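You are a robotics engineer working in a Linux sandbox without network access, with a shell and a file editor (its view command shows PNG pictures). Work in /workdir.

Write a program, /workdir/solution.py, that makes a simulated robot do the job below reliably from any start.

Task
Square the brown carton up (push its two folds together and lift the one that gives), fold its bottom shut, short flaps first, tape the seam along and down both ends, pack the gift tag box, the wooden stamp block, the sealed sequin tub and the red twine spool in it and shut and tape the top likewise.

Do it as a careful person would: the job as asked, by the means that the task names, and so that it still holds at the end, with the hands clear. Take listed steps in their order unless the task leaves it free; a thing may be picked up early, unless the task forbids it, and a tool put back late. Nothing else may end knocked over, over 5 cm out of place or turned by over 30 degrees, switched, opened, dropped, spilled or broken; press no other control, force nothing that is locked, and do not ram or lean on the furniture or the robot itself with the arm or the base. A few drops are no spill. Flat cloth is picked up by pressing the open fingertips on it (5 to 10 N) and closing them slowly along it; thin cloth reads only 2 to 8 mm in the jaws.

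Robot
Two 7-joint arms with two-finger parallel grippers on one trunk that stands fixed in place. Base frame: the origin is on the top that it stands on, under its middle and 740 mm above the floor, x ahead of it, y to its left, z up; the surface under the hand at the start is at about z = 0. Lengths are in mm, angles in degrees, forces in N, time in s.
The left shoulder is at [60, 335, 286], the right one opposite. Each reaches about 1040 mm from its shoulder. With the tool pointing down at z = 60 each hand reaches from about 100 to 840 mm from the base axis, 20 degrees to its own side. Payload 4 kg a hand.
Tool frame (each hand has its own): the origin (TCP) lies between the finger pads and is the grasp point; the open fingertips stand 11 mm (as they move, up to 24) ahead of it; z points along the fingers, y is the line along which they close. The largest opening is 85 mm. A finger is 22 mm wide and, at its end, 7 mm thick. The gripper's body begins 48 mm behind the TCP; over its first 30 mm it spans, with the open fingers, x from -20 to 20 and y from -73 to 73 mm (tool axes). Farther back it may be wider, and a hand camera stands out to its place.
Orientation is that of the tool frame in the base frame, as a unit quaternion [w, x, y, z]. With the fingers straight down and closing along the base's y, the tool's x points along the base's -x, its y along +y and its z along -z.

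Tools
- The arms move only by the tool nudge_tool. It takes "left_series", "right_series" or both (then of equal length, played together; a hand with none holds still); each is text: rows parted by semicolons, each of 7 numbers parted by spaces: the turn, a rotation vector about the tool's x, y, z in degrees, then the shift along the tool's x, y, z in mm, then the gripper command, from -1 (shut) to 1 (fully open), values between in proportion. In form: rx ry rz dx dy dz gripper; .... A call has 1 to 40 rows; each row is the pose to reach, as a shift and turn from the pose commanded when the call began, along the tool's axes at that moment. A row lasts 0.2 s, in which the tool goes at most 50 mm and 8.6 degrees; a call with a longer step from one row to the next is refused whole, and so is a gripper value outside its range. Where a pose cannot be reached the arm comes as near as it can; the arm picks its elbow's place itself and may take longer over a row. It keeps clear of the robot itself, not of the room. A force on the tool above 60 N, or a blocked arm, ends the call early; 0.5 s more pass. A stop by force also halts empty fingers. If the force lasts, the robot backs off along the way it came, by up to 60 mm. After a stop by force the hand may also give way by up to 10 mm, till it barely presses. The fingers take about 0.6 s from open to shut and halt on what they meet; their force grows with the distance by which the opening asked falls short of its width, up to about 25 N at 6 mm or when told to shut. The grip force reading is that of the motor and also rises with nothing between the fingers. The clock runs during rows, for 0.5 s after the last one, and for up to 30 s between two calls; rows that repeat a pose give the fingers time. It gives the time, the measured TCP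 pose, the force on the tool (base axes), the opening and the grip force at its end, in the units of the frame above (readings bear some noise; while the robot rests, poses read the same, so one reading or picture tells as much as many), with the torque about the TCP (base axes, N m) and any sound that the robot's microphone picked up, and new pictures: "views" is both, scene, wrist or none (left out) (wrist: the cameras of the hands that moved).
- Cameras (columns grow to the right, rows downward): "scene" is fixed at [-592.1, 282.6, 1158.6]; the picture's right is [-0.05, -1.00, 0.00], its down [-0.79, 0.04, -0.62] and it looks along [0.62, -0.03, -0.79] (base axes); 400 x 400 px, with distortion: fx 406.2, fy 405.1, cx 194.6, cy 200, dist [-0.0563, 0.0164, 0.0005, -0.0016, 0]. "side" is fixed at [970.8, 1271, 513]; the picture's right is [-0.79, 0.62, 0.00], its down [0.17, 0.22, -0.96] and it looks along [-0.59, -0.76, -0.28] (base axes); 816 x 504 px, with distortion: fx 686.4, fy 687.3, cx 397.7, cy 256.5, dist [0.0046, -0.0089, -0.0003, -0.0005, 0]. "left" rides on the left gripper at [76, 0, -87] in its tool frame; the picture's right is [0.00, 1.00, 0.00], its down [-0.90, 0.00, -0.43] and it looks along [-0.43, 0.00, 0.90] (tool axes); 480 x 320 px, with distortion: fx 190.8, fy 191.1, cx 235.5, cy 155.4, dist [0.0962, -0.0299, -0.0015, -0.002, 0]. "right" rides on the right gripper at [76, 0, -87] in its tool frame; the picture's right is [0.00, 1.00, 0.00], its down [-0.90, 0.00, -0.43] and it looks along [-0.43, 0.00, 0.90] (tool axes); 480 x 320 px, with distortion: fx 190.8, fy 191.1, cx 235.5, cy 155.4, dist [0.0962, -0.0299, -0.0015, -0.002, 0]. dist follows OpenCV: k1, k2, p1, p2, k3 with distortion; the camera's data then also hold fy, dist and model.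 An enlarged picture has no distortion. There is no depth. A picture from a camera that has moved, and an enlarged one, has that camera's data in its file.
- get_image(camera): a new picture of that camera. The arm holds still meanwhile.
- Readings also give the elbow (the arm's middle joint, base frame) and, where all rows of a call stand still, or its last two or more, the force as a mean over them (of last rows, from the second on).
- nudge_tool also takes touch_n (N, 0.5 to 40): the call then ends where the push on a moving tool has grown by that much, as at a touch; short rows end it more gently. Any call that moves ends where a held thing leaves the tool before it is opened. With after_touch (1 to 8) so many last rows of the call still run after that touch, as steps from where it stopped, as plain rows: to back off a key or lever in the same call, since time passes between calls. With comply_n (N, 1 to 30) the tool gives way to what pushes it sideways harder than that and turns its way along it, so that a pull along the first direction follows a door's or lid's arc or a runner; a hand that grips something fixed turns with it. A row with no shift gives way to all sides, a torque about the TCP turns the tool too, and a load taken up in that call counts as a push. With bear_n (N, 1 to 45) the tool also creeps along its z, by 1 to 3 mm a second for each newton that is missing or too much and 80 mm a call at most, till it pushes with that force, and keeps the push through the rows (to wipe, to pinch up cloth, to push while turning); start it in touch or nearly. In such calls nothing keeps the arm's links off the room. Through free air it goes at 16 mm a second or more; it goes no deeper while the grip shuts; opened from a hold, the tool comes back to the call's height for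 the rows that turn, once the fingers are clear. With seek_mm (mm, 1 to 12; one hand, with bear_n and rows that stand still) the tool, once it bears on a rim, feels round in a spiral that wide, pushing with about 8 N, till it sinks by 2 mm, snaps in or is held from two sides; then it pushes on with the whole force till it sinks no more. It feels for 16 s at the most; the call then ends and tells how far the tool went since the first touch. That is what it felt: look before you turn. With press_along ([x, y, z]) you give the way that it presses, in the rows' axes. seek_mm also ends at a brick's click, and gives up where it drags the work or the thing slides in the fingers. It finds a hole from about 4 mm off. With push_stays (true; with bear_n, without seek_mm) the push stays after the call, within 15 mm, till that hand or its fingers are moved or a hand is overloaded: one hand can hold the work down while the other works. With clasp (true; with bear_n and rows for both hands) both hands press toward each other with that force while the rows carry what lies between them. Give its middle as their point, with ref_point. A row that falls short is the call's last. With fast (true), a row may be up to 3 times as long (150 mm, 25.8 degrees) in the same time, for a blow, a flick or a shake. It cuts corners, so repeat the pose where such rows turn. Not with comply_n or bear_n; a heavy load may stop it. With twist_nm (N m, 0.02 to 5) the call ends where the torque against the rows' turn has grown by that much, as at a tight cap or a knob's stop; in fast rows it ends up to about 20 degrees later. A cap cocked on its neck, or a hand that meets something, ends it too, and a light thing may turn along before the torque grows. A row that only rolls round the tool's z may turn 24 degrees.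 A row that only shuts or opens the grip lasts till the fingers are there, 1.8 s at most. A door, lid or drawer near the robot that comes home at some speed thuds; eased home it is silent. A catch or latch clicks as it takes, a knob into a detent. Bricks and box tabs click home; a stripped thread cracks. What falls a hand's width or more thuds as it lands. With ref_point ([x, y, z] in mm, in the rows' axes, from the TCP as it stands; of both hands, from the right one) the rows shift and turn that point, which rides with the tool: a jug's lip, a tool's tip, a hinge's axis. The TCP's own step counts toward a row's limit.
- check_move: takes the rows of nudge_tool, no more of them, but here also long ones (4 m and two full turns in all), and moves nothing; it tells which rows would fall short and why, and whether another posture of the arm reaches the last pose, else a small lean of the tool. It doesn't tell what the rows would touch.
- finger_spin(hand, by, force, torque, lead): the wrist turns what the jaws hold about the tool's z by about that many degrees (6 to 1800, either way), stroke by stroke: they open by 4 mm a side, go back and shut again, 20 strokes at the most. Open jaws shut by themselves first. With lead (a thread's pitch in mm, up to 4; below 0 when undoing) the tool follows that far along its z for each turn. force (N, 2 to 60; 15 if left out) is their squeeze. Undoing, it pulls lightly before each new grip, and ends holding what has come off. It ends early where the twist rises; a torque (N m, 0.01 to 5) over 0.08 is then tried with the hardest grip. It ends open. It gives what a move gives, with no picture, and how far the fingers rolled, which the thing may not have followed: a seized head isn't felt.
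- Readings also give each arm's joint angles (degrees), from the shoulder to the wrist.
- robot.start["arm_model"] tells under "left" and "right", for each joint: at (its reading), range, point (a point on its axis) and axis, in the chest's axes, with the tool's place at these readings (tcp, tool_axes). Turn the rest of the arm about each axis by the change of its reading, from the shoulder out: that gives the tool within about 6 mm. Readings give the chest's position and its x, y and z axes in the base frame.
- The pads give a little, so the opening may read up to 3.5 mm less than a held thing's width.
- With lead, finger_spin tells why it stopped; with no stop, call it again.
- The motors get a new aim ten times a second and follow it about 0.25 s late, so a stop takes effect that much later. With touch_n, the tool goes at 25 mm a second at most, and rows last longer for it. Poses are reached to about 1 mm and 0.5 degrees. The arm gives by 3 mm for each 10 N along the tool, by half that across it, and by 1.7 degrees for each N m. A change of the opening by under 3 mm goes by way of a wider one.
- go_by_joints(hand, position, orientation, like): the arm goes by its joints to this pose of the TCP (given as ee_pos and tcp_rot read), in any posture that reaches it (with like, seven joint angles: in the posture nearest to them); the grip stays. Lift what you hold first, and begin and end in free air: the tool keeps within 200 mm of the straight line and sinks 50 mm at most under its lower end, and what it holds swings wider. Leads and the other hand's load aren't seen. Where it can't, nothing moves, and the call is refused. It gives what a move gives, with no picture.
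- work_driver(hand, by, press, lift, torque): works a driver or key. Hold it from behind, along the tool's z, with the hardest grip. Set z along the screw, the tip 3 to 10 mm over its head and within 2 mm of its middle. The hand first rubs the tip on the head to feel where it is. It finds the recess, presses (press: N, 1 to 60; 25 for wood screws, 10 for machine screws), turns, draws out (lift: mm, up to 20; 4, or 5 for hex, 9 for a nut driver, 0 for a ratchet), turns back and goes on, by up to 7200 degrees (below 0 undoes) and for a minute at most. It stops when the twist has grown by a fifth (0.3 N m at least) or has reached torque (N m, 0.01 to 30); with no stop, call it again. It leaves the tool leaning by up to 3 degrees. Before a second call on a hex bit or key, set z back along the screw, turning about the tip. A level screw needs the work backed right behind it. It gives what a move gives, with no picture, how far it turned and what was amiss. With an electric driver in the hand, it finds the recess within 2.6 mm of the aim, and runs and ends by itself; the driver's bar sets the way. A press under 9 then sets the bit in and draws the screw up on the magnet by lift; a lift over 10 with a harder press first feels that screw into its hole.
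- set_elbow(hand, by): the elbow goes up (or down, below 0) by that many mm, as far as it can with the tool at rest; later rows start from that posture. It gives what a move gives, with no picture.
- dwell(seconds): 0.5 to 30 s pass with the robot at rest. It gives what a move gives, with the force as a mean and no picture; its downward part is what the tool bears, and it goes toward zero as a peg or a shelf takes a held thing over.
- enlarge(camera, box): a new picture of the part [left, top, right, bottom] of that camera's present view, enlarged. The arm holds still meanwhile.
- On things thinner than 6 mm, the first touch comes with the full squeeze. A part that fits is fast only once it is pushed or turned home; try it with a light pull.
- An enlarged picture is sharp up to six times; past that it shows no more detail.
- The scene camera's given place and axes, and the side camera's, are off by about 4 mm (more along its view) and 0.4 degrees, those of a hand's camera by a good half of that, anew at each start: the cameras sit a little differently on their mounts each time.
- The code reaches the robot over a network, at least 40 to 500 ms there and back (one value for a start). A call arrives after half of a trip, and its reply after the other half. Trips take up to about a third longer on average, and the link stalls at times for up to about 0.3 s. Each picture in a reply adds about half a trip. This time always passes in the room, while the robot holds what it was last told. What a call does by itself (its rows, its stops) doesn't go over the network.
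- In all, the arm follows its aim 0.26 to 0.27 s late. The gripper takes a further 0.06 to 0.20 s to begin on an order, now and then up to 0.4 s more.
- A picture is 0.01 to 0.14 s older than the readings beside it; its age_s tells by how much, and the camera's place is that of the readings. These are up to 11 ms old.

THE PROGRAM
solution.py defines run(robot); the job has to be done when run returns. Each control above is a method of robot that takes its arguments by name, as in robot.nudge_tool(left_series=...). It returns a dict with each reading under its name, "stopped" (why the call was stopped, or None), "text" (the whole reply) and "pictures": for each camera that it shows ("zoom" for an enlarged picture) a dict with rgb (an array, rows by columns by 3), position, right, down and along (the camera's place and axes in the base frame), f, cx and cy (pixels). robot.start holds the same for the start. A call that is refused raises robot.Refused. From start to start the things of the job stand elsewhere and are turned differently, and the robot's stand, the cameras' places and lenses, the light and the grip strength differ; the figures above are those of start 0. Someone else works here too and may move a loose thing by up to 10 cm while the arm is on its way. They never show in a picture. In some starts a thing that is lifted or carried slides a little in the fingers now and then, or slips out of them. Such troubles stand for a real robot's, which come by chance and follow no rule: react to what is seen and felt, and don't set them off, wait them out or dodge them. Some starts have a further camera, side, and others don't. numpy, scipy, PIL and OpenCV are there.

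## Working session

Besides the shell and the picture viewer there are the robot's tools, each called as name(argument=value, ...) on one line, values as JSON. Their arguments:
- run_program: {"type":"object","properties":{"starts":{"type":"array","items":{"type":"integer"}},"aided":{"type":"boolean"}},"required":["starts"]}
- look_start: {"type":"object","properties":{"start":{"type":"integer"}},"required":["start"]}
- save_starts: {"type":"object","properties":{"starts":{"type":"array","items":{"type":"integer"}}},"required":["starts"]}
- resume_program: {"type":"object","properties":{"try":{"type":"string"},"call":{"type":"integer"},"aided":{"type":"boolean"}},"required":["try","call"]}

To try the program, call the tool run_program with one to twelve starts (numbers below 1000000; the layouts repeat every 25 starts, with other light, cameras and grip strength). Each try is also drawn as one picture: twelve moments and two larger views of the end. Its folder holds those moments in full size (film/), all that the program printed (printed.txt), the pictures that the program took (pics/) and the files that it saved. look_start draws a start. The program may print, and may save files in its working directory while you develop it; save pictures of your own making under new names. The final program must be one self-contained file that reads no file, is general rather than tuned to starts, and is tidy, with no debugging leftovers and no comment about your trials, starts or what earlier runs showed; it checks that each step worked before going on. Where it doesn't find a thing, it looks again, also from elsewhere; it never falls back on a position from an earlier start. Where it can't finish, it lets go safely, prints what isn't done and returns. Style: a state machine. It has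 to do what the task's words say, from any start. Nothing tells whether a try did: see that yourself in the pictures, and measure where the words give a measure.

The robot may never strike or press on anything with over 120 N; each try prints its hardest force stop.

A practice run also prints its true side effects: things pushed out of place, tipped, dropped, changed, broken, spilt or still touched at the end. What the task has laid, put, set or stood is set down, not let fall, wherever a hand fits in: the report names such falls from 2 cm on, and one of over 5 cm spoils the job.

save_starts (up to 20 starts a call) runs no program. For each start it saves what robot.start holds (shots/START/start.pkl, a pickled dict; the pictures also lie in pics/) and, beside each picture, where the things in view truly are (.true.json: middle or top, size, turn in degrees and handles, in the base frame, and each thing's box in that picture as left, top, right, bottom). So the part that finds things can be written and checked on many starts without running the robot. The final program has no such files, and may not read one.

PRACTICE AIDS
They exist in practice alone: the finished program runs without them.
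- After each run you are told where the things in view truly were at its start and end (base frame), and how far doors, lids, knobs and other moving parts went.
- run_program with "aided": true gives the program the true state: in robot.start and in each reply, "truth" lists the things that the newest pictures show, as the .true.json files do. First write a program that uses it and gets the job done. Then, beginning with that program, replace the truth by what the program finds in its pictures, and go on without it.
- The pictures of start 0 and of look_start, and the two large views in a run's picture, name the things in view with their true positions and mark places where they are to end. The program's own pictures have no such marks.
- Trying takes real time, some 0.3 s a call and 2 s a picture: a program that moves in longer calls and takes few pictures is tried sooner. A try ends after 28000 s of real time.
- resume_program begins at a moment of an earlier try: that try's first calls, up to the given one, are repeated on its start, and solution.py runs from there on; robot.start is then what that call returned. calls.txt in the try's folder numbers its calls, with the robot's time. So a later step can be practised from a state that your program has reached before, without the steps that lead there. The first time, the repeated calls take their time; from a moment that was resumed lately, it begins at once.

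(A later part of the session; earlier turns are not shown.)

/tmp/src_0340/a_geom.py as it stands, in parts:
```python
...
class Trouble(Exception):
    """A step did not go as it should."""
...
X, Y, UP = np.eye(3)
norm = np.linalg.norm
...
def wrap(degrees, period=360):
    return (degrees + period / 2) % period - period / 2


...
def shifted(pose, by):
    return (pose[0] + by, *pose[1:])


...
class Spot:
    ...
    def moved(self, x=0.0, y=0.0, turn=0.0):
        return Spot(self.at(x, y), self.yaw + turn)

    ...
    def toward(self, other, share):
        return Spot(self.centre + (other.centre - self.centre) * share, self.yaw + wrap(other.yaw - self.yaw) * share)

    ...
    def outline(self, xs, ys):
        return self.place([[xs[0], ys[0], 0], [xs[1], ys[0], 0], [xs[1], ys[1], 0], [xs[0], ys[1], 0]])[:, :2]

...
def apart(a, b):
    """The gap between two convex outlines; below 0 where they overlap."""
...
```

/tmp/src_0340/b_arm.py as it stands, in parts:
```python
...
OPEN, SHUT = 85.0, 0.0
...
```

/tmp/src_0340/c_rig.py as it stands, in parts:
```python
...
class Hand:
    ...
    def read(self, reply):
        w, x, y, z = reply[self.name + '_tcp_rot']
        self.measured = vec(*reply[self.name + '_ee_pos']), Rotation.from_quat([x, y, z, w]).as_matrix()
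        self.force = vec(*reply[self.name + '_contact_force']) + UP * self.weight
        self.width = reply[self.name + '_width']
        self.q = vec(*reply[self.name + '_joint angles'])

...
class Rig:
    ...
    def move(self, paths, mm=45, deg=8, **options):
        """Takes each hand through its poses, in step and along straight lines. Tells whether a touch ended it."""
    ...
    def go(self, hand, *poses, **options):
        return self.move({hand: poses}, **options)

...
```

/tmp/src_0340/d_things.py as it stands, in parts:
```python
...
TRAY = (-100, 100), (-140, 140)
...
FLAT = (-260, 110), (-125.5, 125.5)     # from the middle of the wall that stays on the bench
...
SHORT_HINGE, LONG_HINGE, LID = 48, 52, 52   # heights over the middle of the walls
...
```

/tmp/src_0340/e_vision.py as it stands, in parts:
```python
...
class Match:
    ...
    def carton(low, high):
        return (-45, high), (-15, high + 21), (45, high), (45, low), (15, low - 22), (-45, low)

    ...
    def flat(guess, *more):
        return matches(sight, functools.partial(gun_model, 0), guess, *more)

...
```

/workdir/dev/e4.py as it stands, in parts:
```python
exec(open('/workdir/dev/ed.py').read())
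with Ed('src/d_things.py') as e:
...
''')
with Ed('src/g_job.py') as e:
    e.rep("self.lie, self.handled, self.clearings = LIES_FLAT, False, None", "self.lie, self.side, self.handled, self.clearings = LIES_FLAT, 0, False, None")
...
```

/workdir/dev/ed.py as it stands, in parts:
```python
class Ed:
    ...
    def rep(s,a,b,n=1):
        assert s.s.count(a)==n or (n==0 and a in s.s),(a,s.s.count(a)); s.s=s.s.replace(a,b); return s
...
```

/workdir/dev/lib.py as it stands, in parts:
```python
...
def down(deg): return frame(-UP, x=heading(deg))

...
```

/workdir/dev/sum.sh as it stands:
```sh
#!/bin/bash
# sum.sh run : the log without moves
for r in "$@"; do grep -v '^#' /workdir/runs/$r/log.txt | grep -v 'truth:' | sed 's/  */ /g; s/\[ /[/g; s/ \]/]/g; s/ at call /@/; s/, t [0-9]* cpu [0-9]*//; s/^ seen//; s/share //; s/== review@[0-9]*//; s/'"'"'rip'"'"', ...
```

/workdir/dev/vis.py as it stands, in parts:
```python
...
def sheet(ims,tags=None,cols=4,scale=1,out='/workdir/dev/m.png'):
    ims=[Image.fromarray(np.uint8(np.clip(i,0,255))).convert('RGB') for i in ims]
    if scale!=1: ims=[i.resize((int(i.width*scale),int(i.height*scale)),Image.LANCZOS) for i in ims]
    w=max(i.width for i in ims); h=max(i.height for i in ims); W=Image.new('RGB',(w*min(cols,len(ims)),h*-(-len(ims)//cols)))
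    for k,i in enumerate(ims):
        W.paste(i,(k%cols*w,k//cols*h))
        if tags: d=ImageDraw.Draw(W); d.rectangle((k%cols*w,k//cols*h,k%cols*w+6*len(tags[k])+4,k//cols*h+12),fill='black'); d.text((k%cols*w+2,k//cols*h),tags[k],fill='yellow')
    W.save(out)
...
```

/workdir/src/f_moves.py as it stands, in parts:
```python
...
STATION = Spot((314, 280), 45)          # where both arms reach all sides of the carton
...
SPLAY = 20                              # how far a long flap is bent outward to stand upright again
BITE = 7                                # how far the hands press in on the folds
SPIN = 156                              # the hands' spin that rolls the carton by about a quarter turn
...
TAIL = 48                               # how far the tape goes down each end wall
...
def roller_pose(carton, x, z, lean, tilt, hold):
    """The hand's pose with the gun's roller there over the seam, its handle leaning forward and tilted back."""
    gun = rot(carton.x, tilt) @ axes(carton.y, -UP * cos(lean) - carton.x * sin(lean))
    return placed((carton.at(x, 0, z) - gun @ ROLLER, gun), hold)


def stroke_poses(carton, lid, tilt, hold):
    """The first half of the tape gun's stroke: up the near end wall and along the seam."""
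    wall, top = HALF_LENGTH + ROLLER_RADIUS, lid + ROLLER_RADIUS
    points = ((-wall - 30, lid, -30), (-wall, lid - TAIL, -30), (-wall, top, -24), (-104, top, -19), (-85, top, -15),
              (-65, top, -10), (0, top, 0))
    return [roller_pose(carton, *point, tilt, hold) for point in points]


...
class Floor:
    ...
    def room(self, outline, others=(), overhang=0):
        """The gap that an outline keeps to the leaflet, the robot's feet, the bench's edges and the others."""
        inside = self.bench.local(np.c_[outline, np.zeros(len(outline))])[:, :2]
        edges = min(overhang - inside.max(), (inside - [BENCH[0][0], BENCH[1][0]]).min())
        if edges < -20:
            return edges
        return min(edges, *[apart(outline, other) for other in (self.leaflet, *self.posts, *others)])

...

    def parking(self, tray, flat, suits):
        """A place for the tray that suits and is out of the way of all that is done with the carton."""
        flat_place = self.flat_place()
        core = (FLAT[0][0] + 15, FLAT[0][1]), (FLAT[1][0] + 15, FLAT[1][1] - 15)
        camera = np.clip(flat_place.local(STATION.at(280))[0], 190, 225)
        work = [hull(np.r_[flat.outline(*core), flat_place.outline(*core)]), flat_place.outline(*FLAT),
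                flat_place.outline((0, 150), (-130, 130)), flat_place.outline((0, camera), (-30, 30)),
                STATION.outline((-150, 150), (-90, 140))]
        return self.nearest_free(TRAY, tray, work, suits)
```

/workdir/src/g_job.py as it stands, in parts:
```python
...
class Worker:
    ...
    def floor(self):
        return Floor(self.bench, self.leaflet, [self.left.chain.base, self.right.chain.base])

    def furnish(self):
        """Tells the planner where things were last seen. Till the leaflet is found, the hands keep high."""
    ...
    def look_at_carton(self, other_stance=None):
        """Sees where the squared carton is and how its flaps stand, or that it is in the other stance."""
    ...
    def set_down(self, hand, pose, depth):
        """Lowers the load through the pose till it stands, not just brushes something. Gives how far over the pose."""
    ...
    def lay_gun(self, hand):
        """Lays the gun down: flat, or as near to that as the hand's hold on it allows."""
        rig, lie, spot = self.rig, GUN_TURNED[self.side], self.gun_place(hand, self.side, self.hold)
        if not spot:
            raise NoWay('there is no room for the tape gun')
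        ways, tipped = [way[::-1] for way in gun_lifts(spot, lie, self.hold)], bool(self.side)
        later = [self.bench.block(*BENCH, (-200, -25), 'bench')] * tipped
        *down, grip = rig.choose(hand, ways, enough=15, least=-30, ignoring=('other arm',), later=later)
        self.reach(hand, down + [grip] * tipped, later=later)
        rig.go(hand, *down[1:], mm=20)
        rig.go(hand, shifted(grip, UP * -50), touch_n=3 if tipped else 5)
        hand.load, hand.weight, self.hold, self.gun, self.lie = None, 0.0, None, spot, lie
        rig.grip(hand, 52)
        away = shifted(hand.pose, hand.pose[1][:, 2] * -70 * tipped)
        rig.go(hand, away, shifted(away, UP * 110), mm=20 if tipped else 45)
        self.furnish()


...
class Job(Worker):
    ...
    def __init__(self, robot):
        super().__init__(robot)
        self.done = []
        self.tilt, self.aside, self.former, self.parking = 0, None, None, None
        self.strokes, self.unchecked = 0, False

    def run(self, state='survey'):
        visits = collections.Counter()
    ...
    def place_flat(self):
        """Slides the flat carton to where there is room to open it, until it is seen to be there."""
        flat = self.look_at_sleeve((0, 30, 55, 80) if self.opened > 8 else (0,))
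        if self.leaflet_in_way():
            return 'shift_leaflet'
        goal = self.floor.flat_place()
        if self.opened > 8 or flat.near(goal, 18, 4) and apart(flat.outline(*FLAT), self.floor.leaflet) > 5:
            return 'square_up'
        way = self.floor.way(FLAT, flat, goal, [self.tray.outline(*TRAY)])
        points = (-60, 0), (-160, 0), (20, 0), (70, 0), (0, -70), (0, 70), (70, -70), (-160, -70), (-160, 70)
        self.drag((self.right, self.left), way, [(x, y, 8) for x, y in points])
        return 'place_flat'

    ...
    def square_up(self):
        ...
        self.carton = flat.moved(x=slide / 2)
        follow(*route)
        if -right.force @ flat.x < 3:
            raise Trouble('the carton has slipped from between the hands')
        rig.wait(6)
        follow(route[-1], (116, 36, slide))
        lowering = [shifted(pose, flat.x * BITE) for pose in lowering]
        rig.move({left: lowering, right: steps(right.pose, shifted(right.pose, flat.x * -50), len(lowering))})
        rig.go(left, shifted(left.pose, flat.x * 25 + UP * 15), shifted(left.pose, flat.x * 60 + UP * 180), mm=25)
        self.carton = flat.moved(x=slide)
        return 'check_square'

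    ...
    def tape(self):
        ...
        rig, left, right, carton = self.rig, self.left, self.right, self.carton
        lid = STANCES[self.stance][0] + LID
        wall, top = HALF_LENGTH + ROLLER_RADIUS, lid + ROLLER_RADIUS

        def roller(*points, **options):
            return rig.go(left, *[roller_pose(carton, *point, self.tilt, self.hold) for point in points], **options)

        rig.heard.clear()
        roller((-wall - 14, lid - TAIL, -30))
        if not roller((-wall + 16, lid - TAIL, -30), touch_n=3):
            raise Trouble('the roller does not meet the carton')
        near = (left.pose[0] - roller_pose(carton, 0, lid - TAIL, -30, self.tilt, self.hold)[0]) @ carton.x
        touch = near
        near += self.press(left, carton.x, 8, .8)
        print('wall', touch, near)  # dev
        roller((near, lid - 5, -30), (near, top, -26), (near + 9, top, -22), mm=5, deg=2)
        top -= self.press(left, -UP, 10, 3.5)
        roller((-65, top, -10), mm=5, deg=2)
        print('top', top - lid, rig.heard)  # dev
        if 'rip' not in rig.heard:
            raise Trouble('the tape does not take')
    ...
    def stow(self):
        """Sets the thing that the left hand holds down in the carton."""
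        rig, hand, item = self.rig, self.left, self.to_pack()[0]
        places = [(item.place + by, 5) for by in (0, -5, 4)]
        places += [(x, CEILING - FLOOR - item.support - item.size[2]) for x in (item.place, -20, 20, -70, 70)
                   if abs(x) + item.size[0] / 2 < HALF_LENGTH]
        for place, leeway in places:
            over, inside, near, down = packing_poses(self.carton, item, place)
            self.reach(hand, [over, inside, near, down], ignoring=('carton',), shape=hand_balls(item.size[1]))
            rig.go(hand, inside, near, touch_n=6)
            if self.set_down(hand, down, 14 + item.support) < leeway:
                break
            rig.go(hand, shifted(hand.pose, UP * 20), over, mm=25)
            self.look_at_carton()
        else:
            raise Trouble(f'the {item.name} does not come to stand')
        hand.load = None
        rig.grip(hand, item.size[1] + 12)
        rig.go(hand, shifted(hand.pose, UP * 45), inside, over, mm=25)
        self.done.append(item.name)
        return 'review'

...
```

```bash
cd /workdir && sed -n 52,100p runs/083_start214/log.txt | cut -c1-200; sed -n 124,140p runs/083_start214/log.txt | cut -c1-200; for r in runs/07[01]_* runs/080_* runs/083_*; do W=2000 dev/sum.sh $(basename $r) | grep -B2 '^check_square' | sed -E 's/.*carton \[([^]]*)\] yaw ([-0-9.]*).*/(\1 \2)/' | sed 's/\.[0-9]*//g; s/square_up@[0-9]*//' | tr '\n' ' '; echo -n " | "; done
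```

```text
    truth: carton [409, -11, 2] yaw -127 tilt 0, left wall=2
#44 t144 n l [ 672.7 -124.   376.8] F [-0.2  0.4  0.7] w85 [ -96   62 -133  100   60   94   64]  
#45 t145 g l [ 669.2 -122.6  376.4] F [-1.   0.1 -0.7] w85 [-103   55 -126  101   53   85   70]  
#46 t148 n r [348.9  -1.7 129.9] F [ 0.7 -0.4  0.5] w85 [ -94  -52 -145   64  -29   72    1]  
#47 t154 n r [348.6  -2.   23.5] F [-0.8 -0.4  0.9] w85 [ -95  -60 -147   68  -33   60    4]  stopped in row 3 (right hand): touch
#48 t155 n r [349.   -2.   23.2] F [-4.   0.7  9.7] w86 [ -95  -60 -147   68  -33   60    4]  
#49 t156 n r [356.8  -2.   23.1] F [-3.2 -0.5  9.9] w86 [ -95  -62 -146   66  -34   62    0]  
#50 t157 n r [358.7  -1.8 126.6] F [-0.2 -0.1 -0.2] w85 [ -95  -54 -143   61  -30   74   -4]  
== place_flat at call 50, t 157 cpu 38
#51 t161 n r [402.5 360.1 342. ] F [ 0.1  0.4 -0.7] w85 [-115  -33 -126   69  -30   70   -6]  
#52 t162 g r [404.2 358.2 344.4] F [0.2 0.2 0.2] w85 [-108  -41 -105   68  -46   78    3]  
#53 t165 n l [345.4  17.1 301. ] F [-0.5  0.4 -0.1] w85 [ -83   20 -126  116   16   76   39]  
#54 t166 g l [345.6  15.9 301.5] F [-0.1  0.2 -1. ] w85 [ -84   19 -127  116   16   76   40]  
    seen carton  [415.3  -8.9] yaw 52.3 [2.5] share 0.89 n 127 err [-0.  -1.7  0.3]
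    truth: carton [415, -11, 2] yaw -128 tilt 0, left wall=2
== square_up at call 55, t 166 cpu 40
#56 t170 n l [427.3  26.9 252.2] F [-0.8  0.1 -0.2] w42 [ -94    4 -102  118    1   62   25]  
#57 t173 g l [427.5  27.7 251.9] F [-0.5  0.2  0. ] w42 [ -74   21 -100  118   20   65   -2]  
#58 t176 n l [549.5 -26.2 152.8] F [-0.6 -0.2 -0.4] w42 [-52  21 -48 122  22  46 -62]  
#59 t177 g l [549.4 -25.7 153. ] F [ 0.6 -0.3  0.3] w42 [-55  23 -53 122  26  47 -66]  
#60 t179 n r [278.2 138.5 221.1] F [ 0.  -1.   0.8] w42 [ -75  -42 -105   92  -41   69    9]  
#61 t180 g r [277.5 140.6 220.3] F [-0.4  0.6 -0.1] w42 [ -80  -36 -118   92  -32   64    2]  
#62 t182 n r [134.1  26.9 150.1] F [ 0.4 -0.3  0.6] w42 [ -63  -34 -124  106  -33   58    5]  
#63 t183 g r [133.   27.6 152.4] F [-0.3  0.4 -0.9] w42 [ -70  -30 -135  106  -26   55   -2]  
#64 t185 n l [547.7 -26.2  30.6] F [ 0.1 -0.5  0.6] w42 [-38  38 -32 129  48  26 -86]  
#65 t186 n l [548.7 -25.   23.2] F [-0.4  1.3  4.3] w32 [-36  38 -30 130  49  24 -87]  stopped in row 1 (left hand): touch
#66 t187 n l [548.5 -25.   23. ] F [ 0.1  0.4 -0.1] w42 [-36  38 -30 130  49  24 -88]  
#67 t188 n r [131.9  27.6  30.1] F [ 0.8  0.8 -1. ] w42 [ -77  -42 -146  113  -39   37   10]  
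#68 t189 n r [132.   26.7  22.1] F [ 0.4 -1.1  0.7] w42 [ -78  -43 -146  113  -41   36   10]  stopped in row 1 (right hand): touch
#69 t190 n r [132.1  26.7  23.1] F [-0.4  0.1 -0.2] w42 [ -78  -43 -146  113  -41   36   10]  
#70 t191 n l [535.1 -23.1  23.1] F [ 0.9  0.4 -0.4] w42 [-33  37 -28 132  50  22 -90]  
#71 t193 n r [148.2  24.5  22.8] F [-0.2  0.8 -0.4] w42 [ -78  -45 -146  110  -40   38   10]  stopped in row 1 (right hand): touch
#72 t199 n r [175.9  20.2  75.5] F [-27.7   6.2   8.3] w43 [ -79  -43 -140  100  -34   54    6] oF [29.1 -5.6 -0.5] 
#73 t201 n l [536.9 -25.   22.9] F [ 2.9 -0.4 -1.4] w43 [-33  37 -28 132  50  21 -90]  
#73 t201 n r [198.3  21.8 115.3] F [-2.7  2.   1.4] w43 [ -75  -38 -136  102  -33   50    6]  
#74 t208 n l [482.7 -17.5 169.5] F [23.5 -5.3  0.2] w43 [-61  38 -60 111  12  68 -56]  
#74 t208 n r [285.6  10.  164.5] F [-23.4   5.4  -1.3] w42 [ -73  -36 -132   99  -33   38    6]  
#75 t215 d l [482.9 -17.5 169.6] F [22.  -4.3  0.7] w43 [-61  38 -60 111  12  68 -56] oF [-22.9   6.6  -2.5] 
#75 t215 d r [285.8   9.9 164.2] F [-22.9   6.6  -2.5] w42 [ -73  -36 -132   99  -33   38    6] oF [22.  -4.3  0.7] 
#76 t216 n l [487.7 -18.7 150.3] F [ 1.1 -0.3 -1.1] w43 [-60  42 -57 110  13  67 -56]  stopped in row 5 (left hand): the held thing left the tool
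#76 t216 n r [289.2  10.5 171.3] F [-1.3 -0.6 -1. ] w42 [ -73  -36 -132   98  -33   40    6]  
#77 t219 n l [553.7 -26.6  24.8] F [ 0.  -0.3  0.3] w42 [-55  58 -46 105  25  57 -55]  
#77 t219 n r [239.7  16.3 171.5] F [0.1 1.6 2.6] w42 [ -66  -32 -129  106  -32   36    4]  
#78 t222 n l [613.1 -34.  204.7] F [ 0.2 -0.1  0.9] w42 [-58  44 -53  86  15  87 -48] oF [-0.7  0.7  3.9] 
== check_square at call 78, t 222 cpu 41
#79 t224 n l [532.7 -23.3 350. ] F [-0.6 -1.2 -0.4] w85 [-66  23 -64  87   4  97 -50] oF [-0.1  1.1  3.6] 
    seen carton  [374.6 -13.1] yaw 55.0 [88.1] share 0.94 n 120 err [3.6 0.5 0. ]
    truth: carton [371, -12, 2] yaw -125 tilt 0, left wall=88
opened 88.05726708211903
#97 t277 n l [516.3 -42.9 206.4] F [-0.4  0.2  0. ] w0 [-67  36 -53 104   3  77   5]  
#98 t278 g l [516.7 -42.9 207.6] F [ 0.4 -0.7  0.2] w0 [-72  43 -65 103  10  78  -5]  
#99 t279 n r [198.6  57.3 206.1] F [-0.1  0.4 -0.2] w0 [ -90  -10 -164  130   41    8  172]  
#100 t284 n l [504.  -39.5  95.7] F [ 0.7 -0.6  0.5] w0 [-67  53 -56 112  18  61  -6]  
#100 t284 n r [207.6  57.1  99.2] F [-0.2  0.4 -0.4] w0 [ -69  -36 -132  135   47  -24  161]  
#101 t286 n l [488.  -33.2 100. ] F [ 0.3 -0.3  0.4] w0 [-66  51 -57 115  18  59  -8]  
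#101 t286 n r [227.7  48.6  96.6] F [-0.8  0.7 -0.1] w0 [ -68  -39 -130  132   52  -26  154]  
#102 t287 n l [487.8 -33.   99.4] F [ 4.8 -2.   3.7] w0 [-67  52 -57 114  17  59  -7]  
#102 t287 n r [229.5  48.4  97.4] F [-2.6  0.9 -0.7] w0 [ -68  -39 -130  131   52  -25  153]  
#103 t288 n l [487.1 -32.7  99.6] F [ 8.8 -3.   2.8] w0 [-66  52 -57 115  17  59  -7]  
#103 t288 n r [230.   48.4  97.2] F [-7.1  2.1  1.1] w0 [ -68  -39 -130  131   52  -25  153]  
#104 t295 n l [553.1  16.3 187.1] F [9.7 0.2 0.2] w0 [ -31   37  -16   90   -8   84 -128]  
#104 t295 n r [286.1  15.3 185. ] F [-8.2  0.7 -0.4] w0 [ -63  -33 -130  109  -21   19   54]  
tilt 0.16319676911642855 spin 156 squeeze 8.600709977174386
#106 t297 n l [553.2  15.6 168.5] F [ 6.8  0.8 -0.6] w0 [ -30   38  -15   92   -7   82 -127]  
#106 t297 n r [286.4  15.9 166.1] F [-7.8  0.4 -1. ] w0 [ -65  -34 -133  111  -23   15   55]  
#107 t298 n l [554.6  15.8 155.5] F [9.2 0.4 5.8] w0 [ -30   40  -15   92   -7   80 -127]  
(417 23 45)   (424 21 45)  |  | (575 -20 44)   (452 -15 45)  | (421 -0 45)   (399 -1 45)  | (410 5 43)   (413 6 43)  | (592 -40 44)   (452 -39 44)  | (418 -9 46)   (423 -9 46)  | (575 -28 47)   (460 -25 46)  | (410 -9 46)   (375 -8 46)  |  |  | (416 33 48)   (388 31 48)  | (579 -7 44)   (443 -6 44)  | (573 -23 44)   (445 -24 44)  | (417 0 44)   (421 -1 44)  | (418 -4 50)   (392 -1 50)  | (416 -3 43)   (385 -7 43)  | (580 -5 44)   (452 -9 44)  | (417 1 43)   (407 1 43)  | (416 25 43)   (407 25 43)  | (415 0 45)   (396 -0 45)  | (412 -8 46)   (408 -10 46)  | (412 -7 46)   (402 -8 46)  | (580 -17 44)   (462 -16 44)  | (412 17 47)   (378 17 47)  | (419 -9 49)   (412 -7 49)  | (415 1 43)   (404 1 43)  | (570 -15 46)   (448 -16 45)  | (576 -17 44)   (451 -21 44)  | (419 22 47)   (383 25 48)  | (414 0 46)   (383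 -1 46)  | (571 -20 44)   (445 -20 44)  | (416 14 47)   (397 14 47)  | (413 -9 46)   (418 -14 47)  | (412 26 43)   (405 27 43)  | (417 25 48)   (400 25 48)  | (404 -3 41)   (394 -4 41)  | (415 -8 52)   (374 -13 55)  | (580 -14 45)   (440 -14 44)  | (419 22 46)   (409 19 46)  |  | (572 -18 44)   (458 -20 44)  | 
```

```bash
cd /workdir && python3 - <<'E'
exec(open('/workdir/dev/vis.py').read())
fs=[f for f in sorted(glob.glob('/workdir/runs/081_start212/pics/*.png')) if 119<=int(f.split('/')[-1][:3])<=271]
sheet([np.array(Image.open(f).convert('RGB')) for f in fs],[f.split('/')[-1] for f in fs],cols=5,scale=.62)
E
```

```text
(no output)
```

View /workdir/dev/m.png

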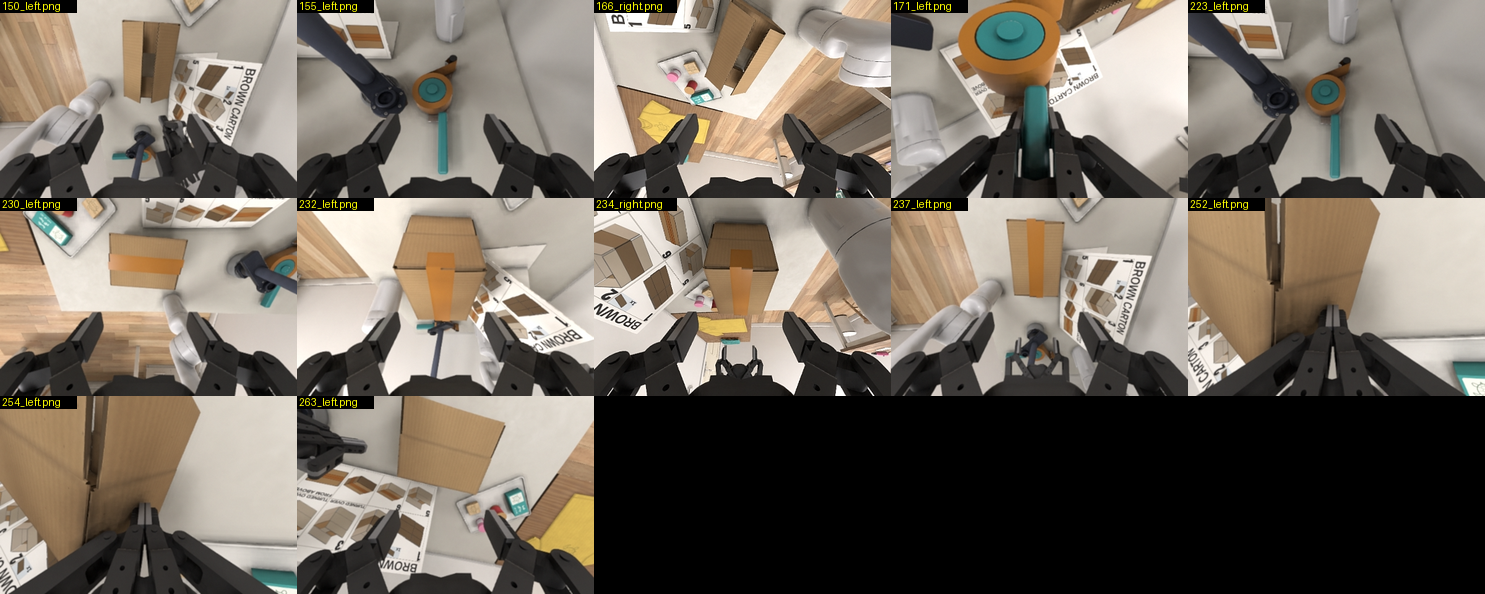

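```bash
cd /workdir && python3 - <<'E'
exec(open('/workdir/dev/vis.py').read())
fs=[f for f in sorted(glob.glob('/workdir/runs/081_start212/pics/*.png')) if 270<=int(f.split('/')[-1][:3])][:20]
sheet([np.array(Image.open(f).convert('RGB')) for f in fs],[f.split('/')[-1] for f in fs],cols=5,scale=.62)
E
```

```text
(no output)
```

View /workdir/dev/m.png

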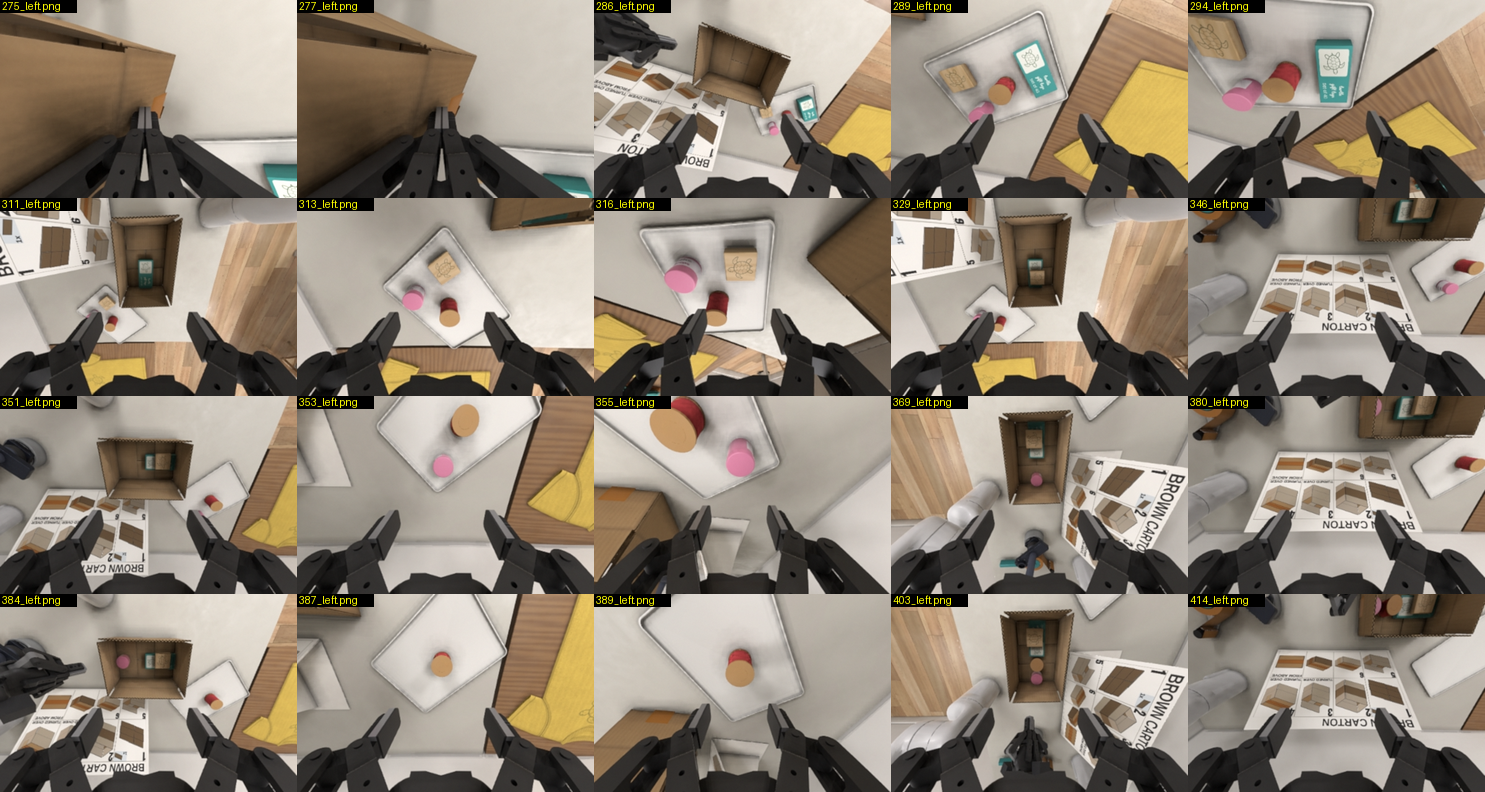

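```bash
cd /workdir && grep -l "== centre_carton" runs/0[678]*/log.txt; ls runs/083_start212/mem* | sed 's/.*mem//' | tr '\n' ' '; python3 - <<'E'
exec(open('/workdir/dev/ed.py').read())
with Ed('src/f_moves.py') as e:
    e.rep("""    points = ((-wall - 30, lid, -30), (-wall, lid - TAIL, -30), (-wall, top, -24), (-104, top, -19), (-85, top, -15),
              (-65, top, -10), (0, top, 0))
""","""    points = ((-wall - 30, lid, -32), (-wall + 14, lid - TAIL, -36), (-wall + 14, top, -26), (-100, top, -22),
              (-85, top, -16), (-65, top, -10), (0, top, 0))
""")
    e.rep("""    def parking(self, tray, flat, suits):
""","""    def flat_way(self, flat, goal, others):
        \"\"\"The flat carton's way. It turns only while it slides, so a short way with much of a turn goes out and back.\"\"\"
        if norm(goal.centre - flat.centre) > 8 * abs(wrap(goal.yaw - flat.yaw)) or flat.near(goal, math.inf, 3):
            return self.way(FLAT, flat, goal, others)
        out = max((flat.toward(goal, .5).moved(x, y) for x, y in ((70, 0), (-70, 0), (40, 40), (0, 50), (0, -50))),
                  key=lambda spot: self.room(spot.outline(*FLAT), others, 60))
        return self.way(FLAT, flat, out, others) + self.way(FLAT, out, goal, others)[1:]

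    def parking(self, tray, flat, suits):
""")
with Ed('src/g_job.py') as e:
    e.rep("""        roller((-wall - 14, lid - TAIL, -30))
        if not roller((-wall + 16, lid - TAIL, -30), touch_n=3):
            raise Trouble('the roller does not meet the carton')
        near = (left.pose[0] - roller_pose(carton, 0, lid - TAIL, -30, self.tilt, self.hold)[0]) @ carton.x
""","""        roller((-wall - 14, lid - TAIL, -36))
        if not roller((-wall + 22, lid - TAIL, -36), touch_n=3):
            raise Trouble('the roller does not meet the carton')
        near = (left.pose[0] - roller_pose(carton, 0, lid - TAIL, -36, self.tilt, self.hold)[0]) @ carton.x
""")
    e.rep("""        if self.opened > 8 or flat.near(goal, 18, 4) and apart(flat.outline(*FLAT), self.floor.leaflet) > 5:
            return 'square_up'
        way = self.floor.way(FLAT, flat, goal, [self.tray.outline(*TRAY)])
""","""        close = flat.near(goal, 12 + 3 * self.slides, 2 + 2 * self.slides)
        if self.opened > 8 or close and apart(flat.outline(*FLAT), self.floor.leaflet) > 5:
            return 'square_up'
        way, self.slides = self.floor.flat_way(flat, goal, [self.tray.outline(*TRAY)]), self.slides + 1
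""")
    e.rep("self.strokes, self.unchecked = 0, False\n\n    def run", "self.slides, self.strokes, self.unchecked = 0, 0, False\n\n    def run")
    e.rep("""        rig.go(left, shifted(left.pose, flat.x * 25 + UP * 15), shifted(left.pose, flat.x * 60 + UP * 180), mm=25)
""","""        rig.move({left: [shifted(left.pose, flat.x * x + UP * up) for x, up in ((25, 15), (60, 180))],
                  right: [shifted(right.pose, flat.x * x + UP * up) for x, up in ((-10, 10), (-25, 50))]}, mm=25)
""")
    e.rep("""        places = [(item.place + by, 5) for by in (0, -5, 4)]
""","""        places = [(item.place + by, SLID) for by in (0, -5, 4)]
""")
    e.rep("""            if self.set_down(hand, down, 14 + item.support) < leeway:
                break
            rig.go(hand, shifted(hand.pose, UP * 20), over, mm=25)
            self.look_at_carton()
""","""            height = self.set_down(hand, down, 14 + item.support)
            if height < leeway:
                break
            rig.go(hand, shifted(hand.pose, UP * 20), over, mm=25)
            if height > LID:
                self.look_at_carton()
""")
    e.rep("""        rig.go(hand, *down[1:], mm=20)
""","""        rig.go(hand, *down[1:], touch_n=15)
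""")
with Ed('src/f_moves.py') as e:
    e.rep("""BITE = 7 ""","""SLID = 19                               # how far a thing may have slid down in the fingers that carry it
BITE = 7 """)
E
awk 'length>120' src/*.py
```

```text
runs/071_start108/log.txt
000_survey.pkl 008_review.pkl 008_seek_gun.pkl 016_clear_tray.pkl 016_review.pkl 027_clear_tray.pkl 029_place_flat.pkl 038_place_flat.pkl 042_square_up.pkl 061_check_square.pkl 066_roll.pkl 081_review.pkl 084_fold_short.pkl 091_review.pkl 093_fold_long.pkl 118_review.pkl 120_take_gun.pkl 127_hold_seam.pkl 139_tape.pkl 172_put_gun_down.pkl 181_review.pkl 187_check_tape.pkl 192_review.pkl 194_roll.pkl 215_review.pkl 223_roll.pkl 240_review.pkl 243_pick.pkl 254_stow.pkl 263_review.pkl 266_pick.pkl 274_stow.pkl 281_review.pkl 284_pick.pkl 293_stow.pkl 301_review.pkl 303_pick.pkl 312_stow.pkl 319_review.pkl 321_fold_short.pkl 327_review.pkl 329_fold_long.pkl 356_review.pkl 359_take_gun.pkl 366_hold_seam.pkl 376_tape.pkl 410_put_gun_down.pkl 419_review.pkl 428_check_tape.pkl 435_make_way.pkl 435_review.pkl 447_make_way.pkl 449_return_tray.pkl 459_return_tray.pkl 461_finish.pkl         """The flat carton's way. It turns only while it slides, so a short way with much of a turn goes out and back."""
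```

```bash
cd /workdir && sed -i 's/"""The flat carton.s way. It turns only while it slides, so a short way with much of a turn goes out and back."""/"""The flat carton turns only while it slides, so a short way with much of a turn leads out and back."""/' src/f_moves.py && cat > dev/x10.py <<'E'

def SETUP(job):
    for h in (job.left, job.right):
        h.pose, h.opening, h.load, h.weight = h.measured, min(h.width, OPEN), None, 0.0
        h.eye.slips = []
    job.carton = STATION
    job.furnish()
    job.look_at_carton()
    return 'centre_carton'
E
python3 dev/build.py from=083_start212:281 extra=dev/x10.py stop=pick tries=1; grep -A22 "== centre_carton" runs/071_start108/log.txt | cut -c1-200
```

```text
runs/083_start212/mem281_review.pkl
== centre_carton at call 460, t 1156 cpu 144
#461 t1160 n l [595.9  71.4 181.6] F [ 0.1  0.1 -0.1] w0 [145 -50 144  74   8  94 -36]  
#462 t1161 g l [592.8  73.3 181.9] F [ 0.2 -0.2  0.4] w0 [146 -49 145  75   7  93 -35]  
#463 t1163 n r [264.7  24.3 184.1] F [ 0.1  0.6 -0.2] w0 [ -75  -27 -154  111   35   24  147]  
#464 t1169 n l [580.8  70.9  72. ] F [-0.4  0.4  0.2] w0 [146 -57 146  82  11  78 -35]  
#464 t1169 n r [274.9  24.5  72.7] F [1.6 0.4 0.7] w0 [ -73  -43 -148  114   54    6  121]  
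#465 t1171 n l [563.1  69.9  71.8] F [3.  0.4 0.6] w0 [146 -56 146  86  11  76 -37]  
#465 t1171 n r [293.6  29.4  69.5] F [-0.8  0.5 -0.2] w0 [ -76  -44 -150  113   55    6  122]  
#466 t1172 n l [561.9  69.9  72.1] F [5.  0.8 0.3] w0 [146 -56 146  87  11  76 -37]  
#466 t1172 n r [294.7  25.1  71.4] F [-6.  -1.6 -0.7] w0 [ -76  -44 -151  112   55    7  122]  
#467 t1173 n l [562.1  69.9  72.2] F [6.8 0.6 0.2] w0 [146 -56 146  87  11  76 -37]  
#467 t1173 n r [295.   24.7  70.8] F [-7.5 -1.8 -1.6] w0 [ -77  -44 -151  112   55    7  122]  
#468 t1174 n l [553.9  25.2  83.5] F [ 8.3  0.4 -2.4] w0 [138 -50 147  96   8  70 -38]  
#468 t1174 n r [283.5  20.4  82.2] F [-8.8  0.1 -0.9] w0 [ -74  -42 -145  116   60   -1  125]  
#469 t1175 n l [554.2  24.7  82.3] F [ 9.3  1.1 -1.1] w0 [137 -50 146  96   8  70 -37]  
#469 t1175 n r [283.7  20.5  80.2] F [-8.3 -0.1 -1.6] w0 [ -73  -42 -144  116   60   -2  125]  
#470 t1178 n l [554.5  26.   67.2] F [ 7.2 -0.3  3.6] w0 [138 -52 147  96   9  69 -38]  
#470 t1178 n r [283.9  20.6  67.9] F [-10.9   0.6   6.4] w0 [ -73  -44 -144  117   34   -4  150]  
#471 t1181 n l [567.   25.5  65.5] F [-0.1 -0.1  0.5] w0 [138 -54 147  93   9  71 -37]  right hand out of reach, approached as far as the arm can: row 4 (row 4: the arm would meet the robot's body; sh
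#471 t1181 n r [275.3  22.   65.9] F [-0.1 -0.6 -0.7] w0 [ -72  -44 -144  118   14   -4  168]  
#472 t1182 n l [596.2  23.1 176. ] F [-0.1 -0.4 -0.3] w0 [136 -46 144  83   6  88 -37]  
#472 t1182 n r [243.5  23.4 176.3] F [ 0.6 -0.9  0.5] w0 [ -70  -25 -147  118   31   14  158]  
== review at call 472, t 1182 cpu 145
```

resume_program(try="081_start212", call=284, aided=true)

```text
start 212: the program ran to its end; ended at 800 s after 29 calls; force stops 0; side effects: order tray was pushed out of place; picture: runs/084_start212/film.png
truly, at the start (base frame, mm): brown carton middle [113.0, 198.0, 2.0], turned -135.0 degrees; gift tag box middle [383.0, 548.0, 20.0], turned -2.0 degrees; brown carton inside top [82.0, 230.0, 79.0], turned -135.0 degrees; wooden stamp block middle [323.0, 382.0, 16.0], turned -9.0 degrees; sealed sequin tub middle [416.0, 379.0, 29.0], turned -5.0 degrees; red twine spool middle [385.0, 462.0, 34.0], turned 175.0 degrees; order tray middle [375.0, 458.0, 5.0], turned -5.0 degrees; carton leaflet middle [325.0, -14.0, 133.0], turned -135.0 degrees
truly, at the end (base frame, mm): brown carton middle [369.0, 227.0, 52.0], turned -136.0 degrees; gift tag box middle [350.0, 317.0, 23.0], turned 45.0 degrees; brown carton inside top [315.0, 282.0, 8.0], turned -136.0 degrees; wooden stamp block middle [349.0, 326.0, 51.0], turned -45.0 degrees; sealed sequin tub middle [663.0, 284.0, 29.0], turned -5.0 degrees; red twine spool middle [632.0, 367.0, 34.0], turned 175.0 degrees; brown carton right top flap middle [233.0, 201.0, 137.0], turned to -0.0 degrees (shut 90.0, open 0.0); brown carton right wall middle [233.0, 201.0, 52.0], turned to 87.5 degrees (shut 90.0, open 0.0); brown carton back top flap middle [256.0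, 333.0, 141.0], turned to -1.5 degrees (shut 90.0, open 0.0); brown carton front top flap middle [368.0, 228.0, 141.0], turned to 1.3 degrees (shut 90.0, open 0.0); brown carton right bottom flap middle [259.0, 229.0, 6.0], turned to 89.7 degrees (shut 90.0, open 0.0); brown carton back wall middle [257.0, 332.0, 52.0], turned to 92.5 degrees (shut 90.0, open 0.0); carton leaflet middle [325.0, -14.0, 133.0], turned -135.0 degrees; brown carton back bottom flap middle [284.0, 305.0, 2.0], turned to 90.0 degrees (shut 90.0, open 0.0); brown carton front bottom flap middle [342.0, 254.0, 2.0], turned to 90.0 degrees (shut 90.0, open 0.0); brown carton left top flap middle [393.0, 358.0, 137.0], turned to 0.0 degrees (shut 90.0, open 0.0)
truly, parts that move: brown carton left top flap turns from 90 (shut) to 0 (open) degrees: 0 at the start, 0 to 0 on the way, 0 at the end; brown carton left wall turns from 90 (shut) to 0 (open) degrees: 2 at the start, 2 to 135.1 on the way, 87.5 at the end; brown carton front top flap turns from 90 (shut) to 0 (open) degrees: 0 at the start, 0 to 4.6 on the way, 1.3 at the end; brown carton left bottom flap turns from 90 (shut) to 0 (open) degrees: 0 at the start, 0 to 135.6 on the way, 89.7 at the end; brown carton back top flap turns from 90 (shut) to 0 (open) degrees: 0 at the start, -2.2 to 2.3 on the way, -1.5 at the end; brown carton back wall turns from 90 (shut) to 0 (open) degrees: 178 at the start, 45 to 178 on the way, 92.5 at the end; brown carton front bottom flap turns from 90 (shut) to 0 (open) degrees: 0 at the start, 0 to 90.4 on the way, 90 at the end; brown carton right bottom flap turns from 90 (shut) to 0 (open) degrees: -0 at the start, -0 to 131.4 on the way, 89.7 at the end
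== over at call 310, t 799 pick MB 170 cpu 5
```

```bash
cd /workdir && cut -c1-330 runs/084_start212/log.txt; sed -n 284,300p runs/081_start212/calls.txt | tr '\n' ' '
```

```text
#282 t754 n l [420.9  25.  393.8] F [ 0.3 -0.1  0. ] w85 [ -77   23 -118   96   20   95   95]  
    seen carton upright [419.   16.6] yaw 44.4 [0.7 0.6 0.6 0.6] share 0.87 n 107 err [-2.1  1.   0.4]
    truth: carton [423, 95, 52] yaw -136 tilt 90, back B=90, front B=90.1, right B=89.8
== centre_carton at call 283, t 754 cpu 2
#284 t761 n l [583.9  18.6 181.1] F [ 0.7 -0.1 -1.5] w0 [-37  43 -27  83   0  88 -33]  
#285 t763 g l [584.5  18.  181.7] F [-0.4 -0.3 -0.1] w0 [-45  47 -42  83   8  88 -41]  
#286 t765 n r [244.8  15.6 183.9] F [-0.4 -0.2 -0.9] w0 [ -46  -40 -109  115  -50   25   21]  
#287 t766 g r [245.1  16.  183.7] F [ 0.4 -0.1  0.1] w0 [ -50  -36 -117  115  -37   20   10]  
#288 t768 n r [246.1  15.8 183.3] F [-0.7  0.8  0. ] w0 [ -46  -41 -109  115  -51   25  -15]  
#289 t770 g r [246.2  17.  182.9] F [-0.8 -0.3  0.1] w0 [ -49  -37 -115  115  -41   20  -24]  
#290 t771 n r [247.2  15.7 183.1] F [0.8 0.8 0.8] w0 [ -46  -42 -108  114  -51   26  -45]  
#291 t772 g r [247.3  16.8 182.4] F [ 0.4 -0.6 -0.1] w0 [ -49  -38 -114  114  -43   22  -52]  
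#292 t774 n r [248.8  15.1 182.3] F [-0.4  0.3 -0.6] w0 [ -47  -41 -109  115  -52   24  -66]  
#293 t775 g r [248.7  16.1 182. ] F [ 0.4 -0.8 -0.1] w0 [ -49  -38 -114  114  -43   22  -74]  
#294 t776 n r [249.7  15.2 182.3] F [ 0.5  0.2 -0.9] w0 [ -47  -41 -109  115  -52   24  -89]  
#295 t777 g r [249.8  16.3 182.2] F [-0.1 -0.6  0.6] w0 [ -49  -38 -114  114  -44   22  -96]  
#296 t778 n r [251.2  15.4 181.1] F [ 0.4 -0.6  0. ] w0 [ -48  -40 -111  114  -50   24 -106]  
#297 t779 n r [250.6  14.7 181.5] F [ 0.6 -0.1 -0.1] w0 [ -47  -41 -109  114  -52   24 -110]  
#298 t780 g r [250.8  15.8 181.4] F [-0.6 -0.1  0.4] w0 [ -49  -39 -113  114  -45   23 -117]  
#299 t782 n r [252.2  14.4 181.3] F [-0.1  0.5  0. ] w0 [ -48  -40 -111  115  -51   23 -127]  
#300 t787 n l [573.   17.7  72.7] F [-0.1  0.5  0.8] w0 [-43  56 -38  90  13  73 -41]  
#300 t787 n r [262.2  16.1  72.1] F [-0.4 -0.6  0.4] w0 [ -74  -41 -150  119  -56   -5 -122]  
#301 t788 n l [555.1  19.1  70. ] F [ 1.4 -0.4 -1.2] w0 [-43  54 -38  94  12  70 -42]  
#301 t788 n r [282.7  14.7  71.4] F [-1.6 -1.6 -0.2] w0 [ -76  -42 -150  116  -55   -3 -121]  
#302 t789 n l [554.1  18.   71.8] F [ 7.4 -0.8 -1.5] w0 [-43  54 -39  94  12  70 -42]  
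#302 t789 n r [283.3  13.4  71.3] F [-7.6  0.6  1.9] w0 [ -76  -43 -149  115  -55   -2 -120]  
#303 t790 n l [553.3  24.4  84.3] F [ 6.5  0.7 -1.8] w0 [-42  53 -39  94  11  72 -43]  
#303 t790 n r [282.7  22.1  81.3] F [-5.6 -0.6 -0.4] w0 [ -76  -41 -149  116  -54   -1 -119]  
#304 t791 n l [553.6  23.7  82.5] F [ 7.  -0.4 -1.3] w0 [-42  53 -39  94  11  71 -43]  
#304 t791 n r [282.7  22.9  80.1] F [-6.3  0.2 -1.1] w0 [ -77  -41 -150  116  -54   -2 -119]  
#305 t793 n l [554.9  24.5  68.7] F [ 8.1 -1.9  4.8] w0 [-42  55 -39  93  12  70 -43]  
#305 t793 n r [283.9  21.   67.9] F [-7.4  0.   4.9] w0 [ -81  -42 -155  117  -53   -6 -120]  
#306 t794 n l [574.2  23.7  66.3] F [ 0.3 -0.3  0. ] w0 [-42  57 -38  89  13  73 -42]  
#306 t794 n r [264.   23.2  65.5] F [-0.1 -0.1  0.3] w0 [ -80  -41 -158  120  -53   -9 -121]  
#307 t796 n l [597.4  26.6 175.1] F [-0.1 -0.2 -0.4] w0 [-44  49 -42  80   8  88 -42]  
#307 t796 n r [242.5  21.7 176.2] F [0.2 0.9 0.2] w0 [ -50  -36 -116  117  -46   19 -129]  
== review at call 307, t 796 cpu 4
#308 t799 n l [419.2  23.8 393.8] F [-0.1  0.6  0.3] w85 [-55 -12 -50  96 -10  92 -40]  
    seen carton upright [418.9  22.9] yaw 44.6 [0.3 1.1 0.7 0.6] share 0.85 n 106 err [-0.6  0.5  0.6]
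    truth: carton [421, 100, 52] yaw -136 tilt 90, back B=90, front B=90, right B=89.7
== pick at call 309, t 799 cpu 5
    truth: carton [421, 100, 52] yaw -136 tilt 90, back B=90, front B=90, right B=89.7
== over at call 310, t 799 pick MB 170 cpu 5
284 752.0 s get_image 285 759.9 s nudge_tool 286 761.4 s go_by_joints 287 766.8 s nudge_tool 288 772.0 s nudge_tool 289 778.3 s nudge_tool 290 783.8 s nudge_tool 291 786.6 s nudge_tool 292 788.2 s go_by_joints 293 790.6 s nudge_tool 294 793.2 s go_by_joints 295 798.6 s nudge_tool 296 800.8 s go_by_joints 297 804.6 s nudge_tool 298 806.4 s go_by_joints 299 806.5 s get_image 300 818.0 s nudge_tool 
```

```bash
cd /workdir && python3 dev/build.py final && wc -l solution.py && awk 'length>120' solution.py | wc -l && ls runs | tail -5
```

```text
2510 solution.py
0
083_start216
083_start223
083_start248
083_start255
084_start212
```

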